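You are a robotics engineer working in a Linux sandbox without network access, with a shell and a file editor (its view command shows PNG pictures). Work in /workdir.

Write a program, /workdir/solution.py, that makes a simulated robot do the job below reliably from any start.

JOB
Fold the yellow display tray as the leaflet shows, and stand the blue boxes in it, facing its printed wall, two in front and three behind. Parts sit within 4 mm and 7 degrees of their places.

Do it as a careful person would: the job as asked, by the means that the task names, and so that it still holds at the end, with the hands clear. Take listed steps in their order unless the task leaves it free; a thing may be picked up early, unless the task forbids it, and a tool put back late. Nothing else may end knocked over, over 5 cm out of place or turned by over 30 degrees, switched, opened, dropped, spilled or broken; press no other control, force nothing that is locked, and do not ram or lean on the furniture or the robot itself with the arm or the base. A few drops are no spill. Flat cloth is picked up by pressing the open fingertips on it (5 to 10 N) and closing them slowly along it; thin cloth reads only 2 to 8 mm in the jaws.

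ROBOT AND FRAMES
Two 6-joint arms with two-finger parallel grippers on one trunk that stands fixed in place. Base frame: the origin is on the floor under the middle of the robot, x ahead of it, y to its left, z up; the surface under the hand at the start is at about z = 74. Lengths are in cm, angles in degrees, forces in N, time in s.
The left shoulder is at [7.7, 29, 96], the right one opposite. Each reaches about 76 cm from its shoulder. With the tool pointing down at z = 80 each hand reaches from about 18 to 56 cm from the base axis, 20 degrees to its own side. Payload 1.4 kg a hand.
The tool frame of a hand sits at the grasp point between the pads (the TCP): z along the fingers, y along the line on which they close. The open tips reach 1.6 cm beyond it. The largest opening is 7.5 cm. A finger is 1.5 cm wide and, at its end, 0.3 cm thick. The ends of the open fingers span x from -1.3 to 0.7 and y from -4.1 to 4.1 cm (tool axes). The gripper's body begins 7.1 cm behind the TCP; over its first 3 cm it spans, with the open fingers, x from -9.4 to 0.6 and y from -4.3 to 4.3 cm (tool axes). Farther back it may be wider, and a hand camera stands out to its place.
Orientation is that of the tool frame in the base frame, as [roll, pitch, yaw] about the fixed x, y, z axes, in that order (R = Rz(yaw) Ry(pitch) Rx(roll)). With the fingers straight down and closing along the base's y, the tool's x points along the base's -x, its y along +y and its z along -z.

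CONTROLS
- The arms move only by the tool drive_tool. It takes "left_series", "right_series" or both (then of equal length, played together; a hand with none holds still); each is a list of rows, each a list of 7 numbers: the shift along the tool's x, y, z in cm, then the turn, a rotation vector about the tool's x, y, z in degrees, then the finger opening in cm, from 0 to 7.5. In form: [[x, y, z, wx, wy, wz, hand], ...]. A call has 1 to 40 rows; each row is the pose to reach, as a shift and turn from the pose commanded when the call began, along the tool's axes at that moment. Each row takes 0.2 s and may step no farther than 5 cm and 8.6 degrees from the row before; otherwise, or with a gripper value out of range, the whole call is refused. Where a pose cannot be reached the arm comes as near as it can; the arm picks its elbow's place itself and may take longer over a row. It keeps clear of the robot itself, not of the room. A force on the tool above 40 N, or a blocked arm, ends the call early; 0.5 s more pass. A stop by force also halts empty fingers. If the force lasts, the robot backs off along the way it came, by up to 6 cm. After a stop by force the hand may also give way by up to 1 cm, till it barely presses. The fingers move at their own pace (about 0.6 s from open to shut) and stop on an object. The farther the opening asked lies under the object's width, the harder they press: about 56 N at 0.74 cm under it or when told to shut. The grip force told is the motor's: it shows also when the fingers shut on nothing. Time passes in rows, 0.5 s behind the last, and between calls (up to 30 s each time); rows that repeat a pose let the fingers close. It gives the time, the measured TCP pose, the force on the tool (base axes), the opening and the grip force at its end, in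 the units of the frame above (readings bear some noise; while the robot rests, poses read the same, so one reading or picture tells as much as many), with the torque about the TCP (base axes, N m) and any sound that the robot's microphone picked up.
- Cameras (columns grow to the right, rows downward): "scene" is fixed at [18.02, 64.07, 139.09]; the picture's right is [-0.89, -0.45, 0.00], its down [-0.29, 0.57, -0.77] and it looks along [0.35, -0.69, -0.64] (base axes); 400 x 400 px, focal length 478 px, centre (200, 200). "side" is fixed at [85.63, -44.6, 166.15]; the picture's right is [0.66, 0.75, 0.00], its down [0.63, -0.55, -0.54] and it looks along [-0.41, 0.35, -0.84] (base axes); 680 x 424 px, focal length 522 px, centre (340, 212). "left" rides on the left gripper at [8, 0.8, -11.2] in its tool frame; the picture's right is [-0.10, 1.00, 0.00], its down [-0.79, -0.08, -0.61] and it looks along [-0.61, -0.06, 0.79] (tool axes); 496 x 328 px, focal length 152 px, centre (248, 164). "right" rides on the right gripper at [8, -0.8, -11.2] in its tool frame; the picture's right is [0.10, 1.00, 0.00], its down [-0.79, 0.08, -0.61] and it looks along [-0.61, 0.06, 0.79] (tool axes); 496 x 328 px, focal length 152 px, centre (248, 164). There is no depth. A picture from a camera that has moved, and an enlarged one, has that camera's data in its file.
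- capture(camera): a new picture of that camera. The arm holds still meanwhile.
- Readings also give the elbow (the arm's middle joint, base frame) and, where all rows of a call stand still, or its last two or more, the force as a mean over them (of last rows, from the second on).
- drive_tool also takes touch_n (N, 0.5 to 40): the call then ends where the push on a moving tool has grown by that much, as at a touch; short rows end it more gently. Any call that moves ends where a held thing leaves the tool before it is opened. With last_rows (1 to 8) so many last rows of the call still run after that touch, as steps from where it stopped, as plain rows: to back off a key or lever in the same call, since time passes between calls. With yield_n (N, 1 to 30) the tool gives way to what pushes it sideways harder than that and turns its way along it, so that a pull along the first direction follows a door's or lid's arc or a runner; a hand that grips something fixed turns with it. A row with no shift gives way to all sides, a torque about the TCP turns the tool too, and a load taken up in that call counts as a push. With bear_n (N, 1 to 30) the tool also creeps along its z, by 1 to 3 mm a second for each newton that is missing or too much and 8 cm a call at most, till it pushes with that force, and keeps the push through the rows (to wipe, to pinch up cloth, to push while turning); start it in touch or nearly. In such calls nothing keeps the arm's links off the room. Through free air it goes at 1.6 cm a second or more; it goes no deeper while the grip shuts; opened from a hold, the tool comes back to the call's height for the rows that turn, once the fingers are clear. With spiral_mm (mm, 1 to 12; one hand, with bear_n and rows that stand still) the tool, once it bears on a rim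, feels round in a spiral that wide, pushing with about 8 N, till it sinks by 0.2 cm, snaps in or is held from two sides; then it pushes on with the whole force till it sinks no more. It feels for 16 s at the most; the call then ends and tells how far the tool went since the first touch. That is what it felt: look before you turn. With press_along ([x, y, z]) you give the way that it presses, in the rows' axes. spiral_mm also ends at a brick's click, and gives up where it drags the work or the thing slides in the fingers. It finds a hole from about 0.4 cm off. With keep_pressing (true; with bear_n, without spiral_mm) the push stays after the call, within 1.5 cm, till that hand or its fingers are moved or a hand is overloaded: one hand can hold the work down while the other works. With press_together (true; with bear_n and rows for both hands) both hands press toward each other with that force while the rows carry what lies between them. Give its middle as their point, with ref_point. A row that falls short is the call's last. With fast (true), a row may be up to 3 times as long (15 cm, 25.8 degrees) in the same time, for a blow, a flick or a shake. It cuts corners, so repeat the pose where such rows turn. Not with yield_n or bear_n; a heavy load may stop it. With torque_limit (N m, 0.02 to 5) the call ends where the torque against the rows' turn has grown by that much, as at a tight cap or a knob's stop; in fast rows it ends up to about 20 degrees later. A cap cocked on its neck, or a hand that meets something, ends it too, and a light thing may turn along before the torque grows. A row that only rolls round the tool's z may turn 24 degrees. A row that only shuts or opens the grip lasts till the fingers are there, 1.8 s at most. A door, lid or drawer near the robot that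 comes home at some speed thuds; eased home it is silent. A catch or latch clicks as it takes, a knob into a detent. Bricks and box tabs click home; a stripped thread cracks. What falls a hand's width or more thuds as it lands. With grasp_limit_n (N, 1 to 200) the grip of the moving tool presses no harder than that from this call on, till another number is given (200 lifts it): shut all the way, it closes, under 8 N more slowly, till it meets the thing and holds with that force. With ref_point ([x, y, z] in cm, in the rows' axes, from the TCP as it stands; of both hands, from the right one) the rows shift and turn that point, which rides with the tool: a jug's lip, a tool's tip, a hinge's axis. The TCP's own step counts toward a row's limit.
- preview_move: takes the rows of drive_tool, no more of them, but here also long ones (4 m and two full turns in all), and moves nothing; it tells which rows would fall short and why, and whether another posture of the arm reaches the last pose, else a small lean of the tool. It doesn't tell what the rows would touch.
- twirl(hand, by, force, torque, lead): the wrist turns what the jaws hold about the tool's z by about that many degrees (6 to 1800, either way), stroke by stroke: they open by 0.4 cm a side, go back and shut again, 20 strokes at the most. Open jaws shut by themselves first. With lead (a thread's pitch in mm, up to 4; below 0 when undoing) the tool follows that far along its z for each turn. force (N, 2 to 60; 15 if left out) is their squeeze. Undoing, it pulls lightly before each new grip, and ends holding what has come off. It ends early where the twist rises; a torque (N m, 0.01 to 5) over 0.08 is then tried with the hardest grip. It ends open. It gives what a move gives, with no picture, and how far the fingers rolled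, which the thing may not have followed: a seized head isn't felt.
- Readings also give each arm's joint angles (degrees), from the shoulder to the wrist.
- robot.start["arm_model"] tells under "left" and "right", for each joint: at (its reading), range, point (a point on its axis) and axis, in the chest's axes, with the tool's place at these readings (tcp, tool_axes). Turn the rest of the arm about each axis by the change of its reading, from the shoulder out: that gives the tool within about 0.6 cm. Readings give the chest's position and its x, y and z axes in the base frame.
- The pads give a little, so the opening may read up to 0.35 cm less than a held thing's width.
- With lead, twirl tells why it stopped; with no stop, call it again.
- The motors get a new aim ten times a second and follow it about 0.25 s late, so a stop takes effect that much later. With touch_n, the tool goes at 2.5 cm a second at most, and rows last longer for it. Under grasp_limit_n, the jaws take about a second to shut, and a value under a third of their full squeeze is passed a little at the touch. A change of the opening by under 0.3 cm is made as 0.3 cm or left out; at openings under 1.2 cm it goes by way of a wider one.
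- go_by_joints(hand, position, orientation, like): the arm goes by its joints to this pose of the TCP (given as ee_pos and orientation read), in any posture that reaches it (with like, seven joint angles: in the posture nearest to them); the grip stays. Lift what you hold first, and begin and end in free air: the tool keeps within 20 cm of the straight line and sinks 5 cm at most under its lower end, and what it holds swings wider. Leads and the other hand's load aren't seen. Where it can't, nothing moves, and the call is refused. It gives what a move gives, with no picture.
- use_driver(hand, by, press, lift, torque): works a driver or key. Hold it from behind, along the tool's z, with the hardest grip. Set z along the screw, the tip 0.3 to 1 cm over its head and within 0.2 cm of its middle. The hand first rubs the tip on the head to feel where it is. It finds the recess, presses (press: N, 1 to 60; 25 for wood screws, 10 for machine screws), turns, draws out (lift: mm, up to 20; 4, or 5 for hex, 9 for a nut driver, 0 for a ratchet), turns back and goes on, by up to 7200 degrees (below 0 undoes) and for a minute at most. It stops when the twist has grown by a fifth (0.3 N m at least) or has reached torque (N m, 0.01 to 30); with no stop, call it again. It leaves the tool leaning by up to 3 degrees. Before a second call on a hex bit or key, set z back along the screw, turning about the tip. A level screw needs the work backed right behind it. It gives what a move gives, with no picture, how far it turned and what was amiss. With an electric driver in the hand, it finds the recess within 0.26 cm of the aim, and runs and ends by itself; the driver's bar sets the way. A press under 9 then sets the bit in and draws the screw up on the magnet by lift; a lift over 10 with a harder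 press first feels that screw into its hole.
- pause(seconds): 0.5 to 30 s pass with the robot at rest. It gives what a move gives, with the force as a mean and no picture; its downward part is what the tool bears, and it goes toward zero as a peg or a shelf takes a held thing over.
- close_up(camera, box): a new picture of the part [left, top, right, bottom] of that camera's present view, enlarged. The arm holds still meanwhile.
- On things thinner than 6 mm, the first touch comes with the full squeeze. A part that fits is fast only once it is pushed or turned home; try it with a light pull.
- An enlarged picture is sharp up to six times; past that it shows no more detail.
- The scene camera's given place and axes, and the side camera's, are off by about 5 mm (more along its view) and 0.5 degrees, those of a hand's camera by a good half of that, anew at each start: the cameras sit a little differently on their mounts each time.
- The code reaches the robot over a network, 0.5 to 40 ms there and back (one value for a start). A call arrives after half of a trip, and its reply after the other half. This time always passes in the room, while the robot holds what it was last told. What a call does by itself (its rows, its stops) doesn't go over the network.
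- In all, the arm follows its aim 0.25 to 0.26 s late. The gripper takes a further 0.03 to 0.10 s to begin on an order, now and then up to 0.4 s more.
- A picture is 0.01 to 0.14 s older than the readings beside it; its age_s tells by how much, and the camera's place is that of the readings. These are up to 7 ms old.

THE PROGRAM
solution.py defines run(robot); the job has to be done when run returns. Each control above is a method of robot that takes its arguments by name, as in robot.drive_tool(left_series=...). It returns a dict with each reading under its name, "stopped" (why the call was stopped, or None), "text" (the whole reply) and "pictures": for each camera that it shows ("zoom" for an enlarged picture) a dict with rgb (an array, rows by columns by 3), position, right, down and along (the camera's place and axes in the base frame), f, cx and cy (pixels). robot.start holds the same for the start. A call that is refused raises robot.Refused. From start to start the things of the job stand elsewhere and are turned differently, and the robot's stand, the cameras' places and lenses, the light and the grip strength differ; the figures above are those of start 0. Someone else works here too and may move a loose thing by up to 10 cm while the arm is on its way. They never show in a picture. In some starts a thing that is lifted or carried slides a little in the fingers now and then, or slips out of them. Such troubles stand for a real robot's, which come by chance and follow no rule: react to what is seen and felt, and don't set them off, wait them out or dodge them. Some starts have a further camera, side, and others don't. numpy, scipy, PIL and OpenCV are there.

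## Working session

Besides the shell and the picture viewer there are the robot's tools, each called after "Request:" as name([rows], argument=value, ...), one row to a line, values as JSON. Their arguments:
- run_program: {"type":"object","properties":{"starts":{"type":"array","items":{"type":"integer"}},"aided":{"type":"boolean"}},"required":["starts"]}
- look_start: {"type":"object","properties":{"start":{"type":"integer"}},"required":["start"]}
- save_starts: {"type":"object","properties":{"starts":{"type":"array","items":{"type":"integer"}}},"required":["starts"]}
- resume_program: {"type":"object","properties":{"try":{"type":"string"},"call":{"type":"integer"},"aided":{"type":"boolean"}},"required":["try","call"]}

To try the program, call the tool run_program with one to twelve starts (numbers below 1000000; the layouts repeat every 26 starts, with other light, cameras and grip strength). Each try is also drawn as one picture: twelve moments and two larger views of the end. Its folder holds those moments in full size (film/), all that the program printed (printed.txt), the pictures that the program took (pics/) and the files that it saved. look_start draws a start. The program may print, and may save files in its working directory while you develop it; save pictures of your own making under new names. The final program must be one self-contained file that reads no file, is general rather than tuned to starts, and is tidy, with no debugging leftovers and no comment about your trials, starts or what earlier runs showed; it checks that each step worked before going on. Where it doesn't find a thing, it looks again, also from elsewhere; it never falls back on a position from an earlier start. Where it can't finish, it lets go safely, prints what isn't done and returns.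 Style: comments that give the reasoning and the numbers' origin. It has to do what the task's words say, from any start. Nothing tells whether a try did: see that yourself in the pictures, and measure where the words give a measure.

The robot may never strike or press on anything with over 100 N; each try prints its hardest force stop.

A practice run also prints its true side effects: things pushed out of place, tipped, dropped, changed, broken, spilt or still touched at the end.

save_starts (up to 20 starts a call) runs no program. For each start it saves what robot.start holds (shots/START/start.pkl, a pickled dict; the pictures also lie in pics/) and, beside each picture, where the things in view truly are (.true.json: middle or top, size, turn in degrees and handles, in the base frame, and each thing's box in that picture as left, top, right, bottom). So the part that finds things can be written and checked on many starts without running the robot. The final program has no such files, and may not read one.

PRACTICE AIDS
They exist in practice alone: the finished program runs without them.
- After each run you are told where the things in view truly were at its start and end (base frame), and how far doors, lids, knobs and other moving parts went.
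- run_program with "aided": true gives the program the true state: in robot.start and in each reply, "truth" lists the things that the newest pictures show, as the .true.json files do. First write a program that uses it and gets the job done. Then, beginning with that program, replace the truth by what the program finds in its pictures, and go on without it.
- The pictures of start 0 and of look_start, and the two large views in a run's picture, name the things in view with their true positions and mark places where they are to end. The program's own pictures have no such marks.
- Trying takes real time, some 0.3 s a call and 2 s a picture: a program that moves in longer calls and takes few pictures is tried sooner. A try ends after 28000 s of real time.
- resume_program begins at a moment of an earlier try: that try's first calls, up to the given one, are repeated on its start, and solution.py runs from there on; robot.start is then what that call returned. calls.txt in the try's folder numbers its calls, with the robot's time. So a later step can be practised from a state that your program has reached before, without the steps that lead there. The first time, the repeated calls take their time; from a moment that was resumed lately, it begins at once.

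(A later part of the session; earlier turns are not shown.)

```bash
cd /workdir; ls; wc -l src/*.py *.py
```

```text
dev.py
fitcal.py
ls.py
o.py
pics
plan.py
rect.py
runs
shots
solution.py
src
start0
  117 src/ex.py
   67 src/kin.py
  166 src/mot.py
   54 src/vis.py
   29 dev.py
   29 fitcal.py
   14 ls.py
    7 o.py
   12 plan.py
   17 rect.py
   12 solution.py
  524 total
```

```bash
cd /workdir; cat src/kin.py src/mot.py
```

```text
import numpy as np
from scipy.spatial.transform import Rotation as Rot

def rot(axis, deg):
    x, y, z = np.asarray(axis, float) / np.linalg.norm(axis)
    k, t = np.array([[0, -z, y], [z, 0, -x], [-y, x, 0]]), np.radians(deg)
    return np.eye(3) + np.sin(t) * k + (1 - np.cos(t)) * k @ k
def wrap(a, period=360.): return (a + period / 2) % period - period / 2
def turn_between(axis, a, b):
    return np.degrees(np.arctan2(np.linalg.det([axis, a, b]), a @ b - (a @ axis) * (b @ axis)))
def rpy(R): return [float(v) for v in Rot.from_matrix(R).as_euler('xyz', degrees=True)]
def from_rpy(a): return Rot.from_euler('xyz', a, degrees=True).as_matrix()
def rotvec(R): return Rot.from_matrix(R).as_rotvec(degrees=True)
X, Y, Z = np.eye(3)
DOWN = np.diag([-1., 1., -1.])
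def ori(heading, tilt=0., spin=0.):
    """fingers lean towards heading by tilt; spin about the tool's own z (ccw from above)"""
    return rot(Z, heading) @ rot(Y, -tilt) @ rot(Z, spin) @ DOWN

class Chain:
    J = [0, 1, 3, 4, 5, 6]
    def __init__(s, m, chest):
        s.q0 = np.array(m['at'])[s.J]
        s.lim = np.array(m['range'])[s.J]
        s.pt = np.array(m['point'])[s.J] + chest
        s.ax = np.array(m['axis'])[s.J]
        s.ax /= np.linalg.norm(s.ax, axis=1)[:, None]
        s.tcp = np.array(m['tcp']) + chest
        s.R = Rot.from_matrix(np.array(m['tool_axes']).T).as_matrix()
    def fk(s, q, full=False):
        R, t = np.eye(3), np.zeros(3)
        pts, axs = [], []
        Rs = Rot.from_rotvec(s.ax * np.radians(q - s.q0)[:, None]).as_matrix()
        for i in range(6):
            pts.append(R @ s.pt[i] + t); axs.append(R @ s.ax[i])
            t = t + R @ (s.pt[i] - Rs[i] @ s.pt[i]); R = R @ Rs[i]
        p = R @ s.tcp + t
        return (p, R @ s.R, np.array(pts), np.array(axs)) if full else (p, R @ s.R)
    def guess(s, p, R):
        a, c, n = s.ax, s.pt, s.ax[1]
        D = R @ s.R.T
        w0 = c[5] + a[5] * (a[5] @ (c[4] - c[5]))
        w = p + D @ (w0 - s.tcp) - c[0]
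        d0 = turn_between(a[0], w0 - c[0], w)
        back = rot(a[0], -d0)
        D, w = back @ D, c[0] + back @ w
        now = turn_between(a[4], n, a[5])
        d4 = np.sign(now) * np.degrees(np.arccos(np.clip(n @ D @ a[5], -1, 1))) - now
        pitch = turn_between(n, rot(a[4], d4) @ a[5], D @ a[5])
        d5 = turn_between(a[5], a[4], rot(a[4], -d4) @ rot(n, -pitch) @ D @ a[4])
        upper, fore = c[2] - c[1], c[3] - c[2]
        span = w - rot(n, pitch) @ (w0 - c[3]) - c[1]
        cos = (span @ span - upper @ upper - fore @ fore) / (2 * np.linalg.norm(upper) * np.linalg.norm(fore))
        now = turn_between(n, upper, fore)
        d2 = np.sign(now) * np.degrees(np.arccos(np.clip(cos, -1, 1))) - now
        d1 = turn_between(n, upper + rot(n, d2) @ fore, span)
        return s.q0 + [d0, d1, d2 * np.sign(n @ a[2]), (pitch - d1 - d2) * np.sign(n @ a[3]), d4, d5]
    def ik(s, p, R, q=None):
        q = wrap(s.guess(p, R))
        for _ in range(6):
            p1, R1, pts, axs = s.fk(q, True)
            e = np.r_[p - p1, 20 * np.radians(rotvec(R @ R1.T))]
            if not 0.01 < np.linalg.norm(e) < 2: break
            Jm = np.vstack([np.cross(axs, p1 - pts).T, 20 * axs.T])
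            q = q + np.degrees(np.linalg.solve(Jm.T @ Jm + 1.0 * np.eye(6), Jm.T @ e))
        return q, np.linalg.norm(e) + max(0, -s.room(q))
    def room(s, q): return min((q - s.lim[:, 0]).min(), (s.lim[:, 1] - q).min())
import pickle
from kin import *
np.set_printoptions(precision=2,suppress=True,linewidth=170)
LOGF=open('out.txt','w')
def say(*a): print(*a,file=LOGF,flush=True)
def rv(w): return Rot.from_rotvec(w,degrees=True).as_matrix()
class Hand:
    def __init__(s, name, st):
        s.name = name; s.side=1 if name=='left' else -1
        s.chain = Chain(st['arm_model'][name], np.array(st['chest position']))
        s.off=np.zeros(6); s.shift=np.zeros(3); s.lean=np.eye(3)
        s.band=np.array([.2,.7,.6,.5,.35,.35]); s.dirn=np.zeros(6)
        s.base = s.chain.pt[0]
        s.read(st); s.p,s.R=s.tp,s.tR; s.cp,s.cR=s.mp,s.mR; s.qd=s.q.copy()
        s.g = min(7.5,max(0,st[name+'_grip_width']))
    C=np.array([47.,-7,74]); K=np.array([80,80,80,10,10,10.]); push=np.zeros(3)
    def flex(s,q,F):
        p,R,pts,axs=s.chain.fk(q+s.off,True)
        F=W(F); return np.degrees((np.cross(axs,p+R@TIP-pts)@F[:3]+axs@F[3:])/100/s.K)
    def true(s,q):
        p,R=s.chain.fk(q+s.off); return s.C+s.lean@(p-s.C)+s.shift,s.lean@R
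    def solve(s,p,R,q):
        q,e=s.chain.ik(s.C+s.lean.T@(np.asarray(p)-s.shift-s.C),s.lean.T@R,q+s.off); return q-s.off,e
    def read(s, r):
        n = s.name
        if n+'_ee_pos' not in r: return
        s.mp = np.array(r[n+'_ee_pos']); s.mR = from_rpy(r[n+'_orientation'])
        s.F = np.array(r[n+'_wrist_force']); s.w = r[n+'_grip_width']; s.gf=r[n+'_grip_force']
        s.q = np.array(r[n+'_joint angles'])[Chain.J]
        s.tp,s.tR=s.true(s.q); s.tp=s.tp+s.mp-s.chain.fk(s.q)[0]
    def head(s,p): return np.degrees(np.arctan2(p[1]-s.base[1],p[0]-s.base[0]))
    def info(s):
        return f"{s.name[0]} tip{s.tp+s.tR@TIP} d{s.tp-s.p} F{s.F} w{s.w}"
TIP=np.array([.1,0,1.6])
def W(F): return np.r_[F,np.zeros(6-len(F))].astype(float)
def line(a, b, step=2., turn=5.):
    (p0,R0,g0,f0),(p1,R1,g1,f1)=a,b
    w=rotvec(R1@R0.T); f0,f1=W(f0),W(f1)
    n=max(1,int(np.ceil(max(np.linalg.norm(np.asarray(p1)-p0)/step,np.linalg.norm(w)/turn,np.linalg.norm((f1-f0)/[2,2,2,30,30,30])))))
    return [(p0+(np.asarray(p1)-p0)*k/n, rv(w*k/n)@R0, g1,f0+(f1-f0)*k/n) for k in range(1,n+1)]
def corners(g): return np.array([[x,y*(g/2+t),1.6] for x in(-.5,.7) for y in(1,-1) for t in(0,.3)])
def low(R,g=0): return (corners(g)@R.T)[:,2].min()
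class Bot:
    def __init__(s, robot):
        s.r = robot; s.log=[]; s.n=0
        s.L = Hand('left', robot.start); s.Rt = Hand('right', robot.start)
        s.last=robot.start
    def took(s, r):
        s.last=r; s.n+=1
        s.L.read(r); s.Rt.read(r)
        if r.get('stopped'): say('STOP', r['stopped'])
        for l in r['text'].split('\n'):
            if not l.startswith(('stopped','time','left_','right_','chest','taken')) and 'of its own' not in l and 'joints allow' not in l: say('TXT',l)
        return r
    def jump(s, h, p, R):
        q,e=h.solve(np.array(p,float),R,h.q)
        if e>.1: say('IK short',e)
        cp,cR=h.chain.fk(q)
        r=s.took(s.r.go_by_joints(hand=h.name, position=[float(v) for v in cp], orientation=rpy(cR)))
        for o in(s.L,s.Rt): o.cp,o.cR,o.p,o.R,o.qd,o.push=o.mp,o.mR,o.tp,o.tR,o.q,np.zeros(3)
        h.p=np.array(p,float); h.R=R; h.cp,h.cR=cp,cR; h.qd=q; h.dirn=np.zeros(6)
        return r
    def drive(s, paths, ff=1., **kw):
        n=max(len(v) for v in paths.values()); C={}; Q={h:[(h.qd,h.g)]*n for h in(s.L,s.Rt)}
        for h,v in paths.items():
            C[h]=[]; worst=0; Q[h]=[]
            for p,R,g,F in v+[v[-1]]*(n-len(v)):
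                q,e=h.solve(p,R,h.qd); worst=max(worst,e)
                h.dirn=np.clip(h.dirn+(q-h.qd)/.1,-1,1); h.qd=q; h.push=F; Q[h].append((q,g))
                C[h].append((*h.chain.fk(q+ff*h.band*h.dirn+h.flex(q,F)),g))
            if worst>.1: s.save(); raise RuntimeError(f'IK short {h.name} {worst} {q}')
            h.p,h.R,h.g=np.array(v[-1][0],float),v[-1][1],v[-1][2]
        gp=[gap(spheres(s.L,*a),spheres(s.Rt,*b)) for a,b in zip(Q[s.L],Q[s.Rt])]
        if min(gp)<1.5: say('GAP',np.round(gp,1))
        if min(gp)<0: s.save(); raise RuntimeError('gap')
        H=(s.L,s.Rt); rows=[[C[h][i] if h in C else (h.cp,h.cR,h.g) for h in H] for i in range(n)]
        while rows:
            fine=[[(h.cp,h.cR,0) for h in H]]
            for nxt in rows:
                d=[(a[0],b[0]-a[0],a[1],rotvec(b[1]@a[1].T),b[2]) for a,b in zip(fine[-1],nxt)]
                m=int(max(max(np.linalg.norm(e[1])/4.5,np.linalg.norm(e[3])/8.3) for e in d))+1
                fine+=[[(p+dp*k/m,rv(w*k/m)@R,g) for p,dp,R,w,g in d] for k in range(1,m+1)]
            rows=fine[1:]
            r=s.took(s.r.drive_tool(**{h.name+'_series':[[float(x) for x in (*(h.cR.T@(v[j][0]-h.cp)),*rotvec(h.cR.T@v[j][1]),v[j][2])] for v in rows[:40]] for j,h in enumerate(H) if h in C or np.linalg.norm(rows[-1][j][0]-h.cp)>.001},**kw))
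            for h,v in zip(H,rows[:40][-1]): h.cp,h.cR,_=v
            if 'left the tool' in (r.get('stopped') or ''):
                rows=rows[int(r['stopped'].split('row ')[1].split()[0])-1:]
                for h in H:
                    h.cp,h.cR=h.mp,h.mR
                continue
            if r.get('stopped') or 'out of reach' in r['text']:
                s.save(); raise RuntimeError('short')
            rows=rows[40:]
        return r
    def preview(s,h,p,R):
        q,e=h.solve(np.asarray(p)-R@TIP,R,h.qd); p,R=h.chain.fk(q)
        return q.round(),round(e,2),s.r.preview_move(**{h.name+'_series':[[float(x) for x in (*(h.cR.T@(p-h.cp)),*rotvec(h.cR.T@R),h.g)]]})['text']
    def move(s,h,p=None,R=None,g=None,step=2.,hold=0,F=(0,0,0),**kw):
        b=(h.p if p is None else np.array(p,float),h.R if R is None else R,h.g if g is None else g,np.array(F,float))
        return s.drive({h:line((h.p,h.R,h.g,h.push),b,step)+[b]*hold},**kw)
    def tip(s,h,p,R=None,g=None,**kw):
        R=h.R if R is None else R
        return s.move(h,np.asarray(p)-R@TIP,R,g,**kw)
    def finger(s,h,p,R,y,g=None,F=(0,0,0),M=(0,0,0),x=0,**kw):
        """put the point at tool y (tip level) at p, with force F there"""
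        d=R[:,1]*y+R[:,0]*x
        return s.tip(h,np.asarray(p)-d,R,g,F=np.r_[F,np.cross(d,F)+M],**kw)
    def keep(s,r,key,tag):
        p=dict(r['pictures'][key]); p['tag']=tag; p['truth']=r.get('truth'); p['n']=s.n
        for h in (s.L,s.Rt): p[h.name+'_hand']=dict(p=h.p.copy(),R=h.R,mp=h.mp,mR=h.mR,q=h.q,F=h.F,w=h.w,tp=h.tp,tR=h.tR,dirn=h.dirn.copy())
        s.log.append(p); return p
    def shot(s,cam,tag=''):
        p=s.keep(s.took(s.r.capture(camera=cam)),cam,tag); p['cam']=cam; return p
    def view(s,cam):
        if cam in('scene','side'): return s.views[cam]
        h=s.L if cam=='left' else s.Rt; k=h.side
        return dict(position=h.mp+h.mR@[8,.8*k,-11.2],right=h.mR@[-.1*k,.995,0],down=h.mR@[-.79,-.08*k,-.61],along=h.mR@[-.61,-.06*k,.79],f=152.3,cx=248,cy=164)
    def zoom(s,cam,P,half,tag=''):
        v=s.view(cam); d=np.asarray(P,float)-v['position']; z=d@v['along']
        u=v['cx']+v['f']*(d@v['right'])/z; w=v['cy']+v['f']*(d@v['down'])/z; r=half*v['f']/z
        W,H=2*v['cx'],2*v['cy']; r=min(r,H/2); rx=r*W/H
        u=np.clip(u,rx,W-rx); w=np.clip(w,r,H-r)
        p=s.keep(s.took(s.r.close_up(camera=cam,box=[int(u-rx),int(w-r),int(u+rx),int(w+r)])),'zoom',tag); p['cam']=cam; return p
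    def init_views(s,n):
        s.views={c:{k:v for k,v in p.items() if k!='rgb'} for c,p in pickle.load(open(f'/workdir/shots/{n}/start.pkl','rb'))['pictures'].items()}
    def save(s): pickle.dump(s.log,open('log.pkl','wb'))
    def mark(s):
        pickle.dump((s.L,s.Rt,s.n),open(f'mark{s.n}.pkl','wb')); say('MARK',s.n)
    def restore(s,run,n):
        import glob
        s.L,s.Rt,s.n=pickle.load(open(glob.glob(f'/workdir/runs/{run:03d}_*')[0]+f'/mark{n}.pkl','rb'))
    def tray(s):
        t=[t for t in s.last['truth'] if t['name']=='yellow display tray'][0]
        return np.array([*t['centre'][:2],74.]),t['yaw']
    def frame(s):
        c,yaw=s.tray(); Rt=rot(Z,yaw)
        return (lambda x,y,z: c+Rt@np.array([x,y,z],float)),yaw+90
    def rel(s,h):
        c,yaw=s.tray(); Rt=rot(Z,yaw)
        return f"{h.name[0]} {Rt.T@(h.tp+h.tR@TIP-c)} F{(Rt.T@h.F).round(1)} y{(Rt.T@h.tR[:,1])} w{h.w} g{h.gf}"
    def state(s):
        o=[]
        for t in s.last.get('truth',[]):
            if t['name']=='yellow display tray': o.insert(0,f"tray{t['centre']} yaw{t['yaw']} tilt{t['tilt']}")
            elif 'now' in t and abs(t['now'])>2.5: o.append(''.join(w[0] for w in t['name'].split()[3:])+f"={t['now']:.0f}")
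        return ' '.join(o[:1]+sorted(o[1:]))
def cal11(B):
    B.L.off=np.array([.69,.55,.19,-2.47,2.85,-.23]); B.L.shift=np.array([-.48,-.12,.32]); B.L.lean=rv([.61,-.69,0])
    B.Rt.off=np.array([.06,.13,-.36,-2.94,.9,-3.87]); B.Rt.shift=np.array([-1.22,.27,.2]); B.Rt.lean=rv([.03,-.11,0])
def _tool_spheres():
    S=[]
    for x in(-7.9,-5.5,-3.2,-.9):
        for y in(-2.9,0,2.9): S.append((x,y,-8.6,1.9))
    S+=[(-4.3,0,z,3.2) for z in(-12,-14.5,-17)]+[(-8.3,0,-11.3,2.2)]
    S+=[(x,0,-12.3,1.) for x in(0,2,4,6)]+[(8.3,0,-11.7,2.)]
    return np.array(S)
TS=_tool_spheres()
def spheres(h,q,g=0,true=True):
    p,R,pts,axs=h.chain.fk(q+(h.off if true else 0),True)
    F=[(x,s*(g/2+r*.5),z,r) for s in(1,-1) for x,z,r in((.1,1.1,.5),(-.2,0,.7),(-.5,-1.5,1),(-.6,-3.3,1.2),(-2.2,-3.6,1),(-.9,-5.5,1.5),(-3.5,-5.7,1.5),(-6,-6.6,1.2))]
    T=np.vstack([F,TS]); S=[np.c_[T[:,:3]@R.T+p,T[:,3]]]
    S.append([[*(pts[4]+np.sign(axs[4]@(pts[4]-pts[3]))*axs[4]*1.5),3.7],[*(pts[3]+pts[4])/2,3.5]])
    S.append([[*(pts[3]+(pts[2]-pts[3])*t),4.2] for t in np.linspace(0,1,8)])
    S.append([[*(pts[1]+(pts[2]-pts[1])*t),4.8] for t in np.linspace(.3,1,5)])
    return np.vstack(S)
def gap(A,B): return (np.linalg.norm(A[:,None,:3]-B[None,:,:3],axis=2)-A[:,None,3]-B[None,:,3]).min()
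```

```bash
cd /workdir; cat src/ex.py; cat solution.py
```

```text
from mot import *
def both(B,goals,step=2.,hold=0,**kw):
    """goals: hand -> (tip,R,g,F)"""
    ends={h:(np.asarray(p)-R@TIP,R,g,W(F)) for h,(p,R,g,F) in goals.items()}
    n=max(len(line((h.p,h.R,h.g,h.push),e,step)) for h,e in ends.items())
    P={}
    for h,(p,R,g,F) in ends.items():
        w=rotvec(R@h.R.T); f0=W(h.push)
        P[h]=[(h.p+(p-h.p)*k/n,rv(w*k/n)@h.R,g,f0+(F-f0)*k/n) for k in range(1,n+1)]; P[h]+=[P[h][-1]]*hold
    return B.drive(P,**kw)
def ang(B,n):
    v=[t['now'] for t in B.last['truth'] if n in t['name']]
    return v[0] if v else None
def pinch(B,h,hinge,out,o0,k,top,width=5.37,D=22,N=12):
    """hinge: point on crease (z=table), out: unit outward"""
    sg=np.sign(o0[:,1]@-out); ax=np.cross(out,Z); O=lambda r: rot(ax,r)@o0
    g=width+1.5; p=hinge-.7*out+.25*Z
    B.finger(h,p+7*Z,O(-2),sg*g/2,g); B.shot(h.name)
    B.finger(h,p,O(-2),sg*g/2,step=1.)
    B.finger(h,p,O(-2),sg*g/2,F=-D*Z,M=-ax*20)
    B.finger(h,p,O(-2),sg*(width+.6)/2,0,F=-4*out-D*Z,M=-ax*20,grasp_limit_n=N,hold=5); say('pinched',B.rel(h),B.state())
    for an in (10,20,30,top):
        m=k*np.radians(min(an,.4*an+9))
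        B.finger(h,p,O(an-2),sg*h.w/2,0,F=-4*out-D*Z,M=ax*m)
    say('rolled',B.rel(h),B.state())
    B.finger(h,p,O(10),sg*h.w/2,0,F=-10*Z)
    B.finger(h,p,O(10),sg*h.w/2,7,hold=2)
    say('let go',B.state())
def row(p,R,y,g,F=0*Z,M=0*Z,x=.45):
    d=R[:,1]*y+R[:,0]*x
    return (p-d-R@TIP,R,g,np.r_[F,np.cross(d,F)+M])
def path(B,h,rows,step=1.,turn=5,**kw):
    P=[(h.p,h.R,h.g,W(h.push))]
    for r in rows: P+=line(P[-1],r,step,turn)
    return B.drive({h:P[1:]},**kw)
def stroke(B,h,H,out,o0,th0,top,D=20,k=55,N=20,width=5.37,n=1):
    ax=np.cross(out,Z); face=th0>30
    O=lambda r: rot(ax,r)@o0; sg=np.sign(o0[:,1]@-out)
    span=lambda th:width*max(0,np.cos(np.radians(th)))
    g=min(7.4,span(th0)+1.7); p=H-.9*out; Do=4*(th0<4)
    path(B,h,[row(p+(2+width*np.sin(np.radians(th0)))*Z,O(-2),sg*g/2,g)],2)
    path(B,h,[row(p,O(-2),sg*g/2,g),row(p,O(-2),sg*g/2,g,-(D+Do)*Z,-ax*Do*g)])
    if face: p=H-.3*out
    w=.3 if face else span(th0)+.9
    path(B,h,[row(p,O(-2),sg*w/2,0,-(D+Do)*Z-out*max(0,N-16)*.5*(not face),-ax*Do*w)]*(10 if face else 6),grasp_limit_n=N); w=h.w; say('shut',B.rel(h),B.state())
    th=max(th0,np.degrees(np.arccos(np.clip(w/width,0,1))))
    while h.chain.room(h.solve(*row(p,O(top),sg*w/2,0)[:2],h.qd)[0])<6: top-=1
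    path(B,h,[row(p,O(r),sg*w/2,0,(-out*3*(not face)-D*Z)*np.interp(r+th,[30,60],[1,.7]),ax*k*np.radians(min(th+r+2-th0,.4*(th+r)+7*n))/n) for r in np.linspace(0,top,8)],turn=4); say('rolled',top,B.rel(h),B.state())
    w=h.w; g=min(7.4,w+2.5); r0=top*.5 if w>1.5 else 0
    p=h.tp+h.tR@(TIP+[.45,sg*w/2,0]); p[2]=H[2]
    path(B,h,[row(p,O(top+(r0-top)*t),sg*(w+(g-w)*t)/2,w+(g-w)*t,-D*Z*.4) for t in np.linspace(0,1,6)[1:]],turn=7)
    p=h.tp+h.tR@(TIP+[.45,sg*h.w/2,0]); p[2]=H[2]
    path(B,h,[row(p,O(r0),sg*g/2,g),row(p+1*Z,O(r0),sg*g/2,g),row(p+7*Z,O(0),sg*g/2,g)],2)
    B.shot(h.name); say('free',B.state())
def wstroke(B,h,sy,top,X0=7,**kw):
    T,a=B.frame(); V=lambda x,y,z:T(x,y,z)-T(0,0,0)
    stroke(B,h,T(X0,6.9*sy,.25),V(0,sy,0),ori(a+90,6),ang(B,'front wall' if sy<0 else 'back wall') or 0,top,**kw)
def fstroke(B,h,th0,top,**kw):
    T,a=B.frame(); V=lambda x,y,z:T(x,y,z)-T(0,0,0); sx=-h.side
    stroke(B,h,T(16.9*sx,0,.25),V(sx,0,0),ori(a,6),th0,top,k=35,width=5.6,**kw)
def hold(B,h,F=18,X0=8,Y0=-.6):
    T,a=B.frame(); V=lambda x,y,z:T(x,y,z)-T(0,0,0); sx=-h.side
    o=rot(V(0,1,0),sx*15)@ori(a,5)
    B.move(h); B.move(h,h.p+Z); B.tip(h,T(X0*sx,Y0,max(2,h.p[2]-75.6)),o,0); B.tip(h,T(X0*sx,Y0,.3),step=1); B.tip(h,T(X0*sx,Y0,.3),F=-F*Z)
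def ear(B,h,sy,top=132,r=4.8,z=1.8,th=80):
    T,a=B.frame(); V=lambda x,y,z:T(x,y,z)-T(0,0,0); sx=-h.side
    t=np.radians(th); w=V(0,sy*np.cos(t),np.sin(t)); nin=V(0,-sy*np.sin(t),np.cos(t)); H=T(11*sx,6.9*sy,.125)+z*w
    def at(ph,g,m=0,up=0,y=0):
        t=np.radians(ph); e=np.cos(t)*V(sx,0,0)+np.sin(t)*nin; n=np.cos(t)*nin-np.sin(t)*V(sx,0,0)
        R=np.stack([sy*e,np.cross(-w,sy*e),-w],1)
        return row(H+r*e+up*w+y*n,R,0,g,-Z*1.*(g==0 and ph>40),m*np.cross(e,n),x=0)
    path(B,h,[at(5,4,up=6,y=-.8)],2)
    path(B,h,[at(5,4,y=-.8)]+[at(5,0,y=-.2)]*6,grasp_limit_n=15)
    for A in ((15,30,45,60,75,90),(105,120,top)):
        path(B,h,[at(ph,0,8*np.radians(.4*ph+9)) for ph in A]); say('ear',A[-1],B.rel(h),B.state())
    path(B,h,[at(ph,0,8*np.radians(max(0,ph-80))) for ph in np.linspace(top,80,7)]+[at(78,2.5)]*3+[at(78,2.5,up=6)]); B.shot(h.name); say('free',B.state())
def carry(B,h,p,yaw,q,yaw2,tilt=20,z=15):
    def pose(p,yaw,z): return np.array([*p,74+z]),rot(Z,yaw+90)@rot(Y,-tilt)@DOWN
    B.tip(h,*pose(p,yaw,13),6.5); B.tip(h,*pose(p,yaw,4.5)); B.move(h,g=0,hold=4,grasp_limit_n=10); say('box',h.w,h.gf)
    B.tip(h,*pose(p,yaw,z)); B.tip(h,*pose(q,yaw2,z)); B.tip(h,*pose(q,yaw2,4.5)); B.move(h,g=6.5,hold=2); B.tip(h,*pose(q,yaw2,z))
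def park(B,h): B.tip(h,[30,26*h.side,92],ori(0,0))
def trial(B,h,H,out,o0,Din,Dout,N,side=0,width=5.37,g=7.0):
    ax=np.cross(out,Z); O=lambda r: rot(ax,r)@o0; sg=np.sign(o0[:,1]@-out); p=H-.9*out
    def st():
        c=h.tp+h.tR@TIP; y=h.tR[:,1]*sg*h.w/2
        return f"in({(c+y-H)@out:.2f},{(c+y)[2]-74:.2f}) out({(c-y-H)@out:.2f},{(c-y)[2]-74:.2f}) Fz{h.F[2]:.0f} w{h.w} g{h.gf}"
    F=-(Din+Dout)*Z
    path(B,h,[row(p+1.5*Z,O(-2),sg*g/2,g)]*2+[row(p,O(-2),sg*g/2,g),row(p,O(-2),sg*g/2,g,F,-ax*Dout*g)]*1+[row(p,O(-2),sg*g/2,g,F,-ax*Dout*g)],1.5); a=st()
    w=width+.9
    path(B,h,[row(p,O(-2),sg*w/2,0,F-side*out,-ax*Dout*w)]*6,grasp_limit_n=N); say(Din,Dout,N,side,a,'->',st(),B.L.F,B.L.tp)
    path(B,h,[row(p,O(-2),sg*w/2,0),row(p+1*Z,O(-2),sg*w/2,g)])
def close(B,h,Y0=0,tilt=5):
    T,a=B.frame(); V=lambda x,y,z:T(x,y,z)-T(0,0,0); sx=-h.side; o0=ori(a,tilt); sg=np.sign(o0[:,1]@V(-sx,0,0))
    def at(u,z,ro,g,fu=0,fz=0,m=0): return row(T(sx*(11.3+u),Y0,z),rot(V(0,1,0),sx*ro)@o0,sg*g/2,g,V(sx*fu,0,fz),V(0,-sx*m,0),x=0)
    return at
def over(B,h,sy,top,X0=7,k=55):
    T,a=B.frame(); V=lambda x,y,z:T(x,y,z)-T(0,0,0); H=T(X0,6.9*sy,.125); out=V(0,sy,0); o0=ori(a+90,6)
    th0=ang(B,'front wall' if sy<0 else 'back wall'); ax=np.cross(out,Z); O=lambda r: rot(ax,r)@o0; sg=np.sign(o0[:,1]@-out)
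    g=min(7.4,5.37*np.cos(np.radians(th0))+2); p=H-.9*out+.125*Z
    path(B,h,[row(p+7*Z,O(0),sg*g/2,g)],2)
    path(B,h,[row(p,O(0),sg*g/2,g),row(p,O(0),sg*g/2,g,-12*Z)])
    path(B,h,[row(p+.4*out,O(r),sg*w/2,w,-12*Z) for w,r in zip(np.linspace(g-1.5,.6,8),[4,8,10,10,10,8,6,4])]+[row(p+.4*out,O(4),sg*.3,.6,-6*Z)]*2,grasp_limit_n=40); say('shut',B.rel(h),B.state())
    at=lambda r,m=1,g=.6,up=1.3: row(H+rot(ax,r)@Z*up,O(r),0,g,M=ax*m*k*np.radians(.4*(r+88)+7))
    while h.chain.room(h.solve(*at(top)[:2],h.qd)[0])<5: top-=1
    path(B,h,[at(r) for r in np.linspace(4,top,9)],turn=6); say('rolled',top,B.rel(h),B.state())
    path(B,h,[at(r,m) for r,m in zip(np.linspace(top,-8,9),np.linspace(1,0,9))]+[at(-8,0,2.5)]*2+[at(-8,0,2.5,7)],2,turn=8); B.shot(h.name); say('free',B.state())
def flatten(B,h,sy,top=158,X0=6,k=55,r=4.4):
    T,a=B.frame(); V=lambda x,y,z:T(x,y,z)-T(0,0,0); H=T(X0,6.9*sy,.125); out=V(0,sy,0); o=ori(a+90,6); sg=np.sign(o[:,1]@-out)
    th0=ang(B,'front wall' if sy<0 else 'back wall'); g=3.2
    def at(th,m=0,off=0*Z):
        t=np.radians(th); e=out*np.cos(t)+Z*np.sin(t); n=-out*np.sin(t)+Z*np.cos(t)
        return row(H+r*e-.125*n+off,o,-sg*g/2,g,k*np.radians(m)/r*(n-.3*e*np.clip((th-90)/20,0,1)))
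    path(B,h,[at(th0-15,0,4*Z)],2); path(B,h,[at(th0-15)]); off=0*Z
    for th in (95,110,122,134,146,top):
        path(B,h,[at(th,min(th-th0,.4*th+7),off)]); e=h.p-off-h.tp; off=off+.7*out*(e@out); say(th,round(e@out,2),B.rel(h),B.state())
    rest=.6*(top-12)
    path(B,h,[at(th,max(0,th-rest)*.7) for th in np.linspace(top,rest-8,8)[1:]]+[at(rest-8,0,4*Z)],1.5); B.shot(h.name); say('free',B.state())
import sys; sys.path.insert(0,'/workdir/src')
from ex import *
def run(robot):
    B=Bot(robot); B.init_views(11); B.restore(44,169); L,R=B.L,B.Rt
    ear(B,R,-1,top=142,th=86); ear(B,R,1,top=142,th=86); B.mark()
    at=close(B,R); path(B,R,[at(12.5,8,35,0)],2); path(B,R,[at(12.5,.7,35,0)]); hold(B,L,F=20,X0=4); B.mark()
    at=close(B,R); T,a=B.frame(); ex=T(1,0,0)-T(0,0,0); off=0
    for i,A in enumerate(([(9.3,.7,38,0,-1),(8.8,3,38,0,-1,1),(7.6,4.9,38,0,-1.5,1),(6.3,6.6,38,0,-2),(4.7,7.8,38,0,-2),(2.8,8.6,40,2,-2),(.4,8.9,42,4.8,-1.5,-1),(-2.4,7.7,42,5.2,-1.5,-1.5)],
        [(-3.8,6,36,5.2,-1.5,-2)],[(-3.8,4.5,24,4.5,-1,-3)],[(-3.1,3.1,15,3.5,-1,-4)],[(-2.2,2.3,10,2.4,-1,-4)],[(-1.4,1.9,3,1.5,-1,-3)],[(-.85,1.8,0,.8,-1,-2,10)]*3,[(-.85,1.8,0,.3,-1,-2,10)]*3)):
        path(B,R,[at(v[0]+off,*v[1:]) for v in A],grasp_limit_n=40); e=(R.p-R.tp)@ex-off; off+=.5*e
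        B.zoom('scene',T(12,0,3),9); say(A[-1],round(e,2),B.rel(R),B.state())
    B.mark(); B.save()
```

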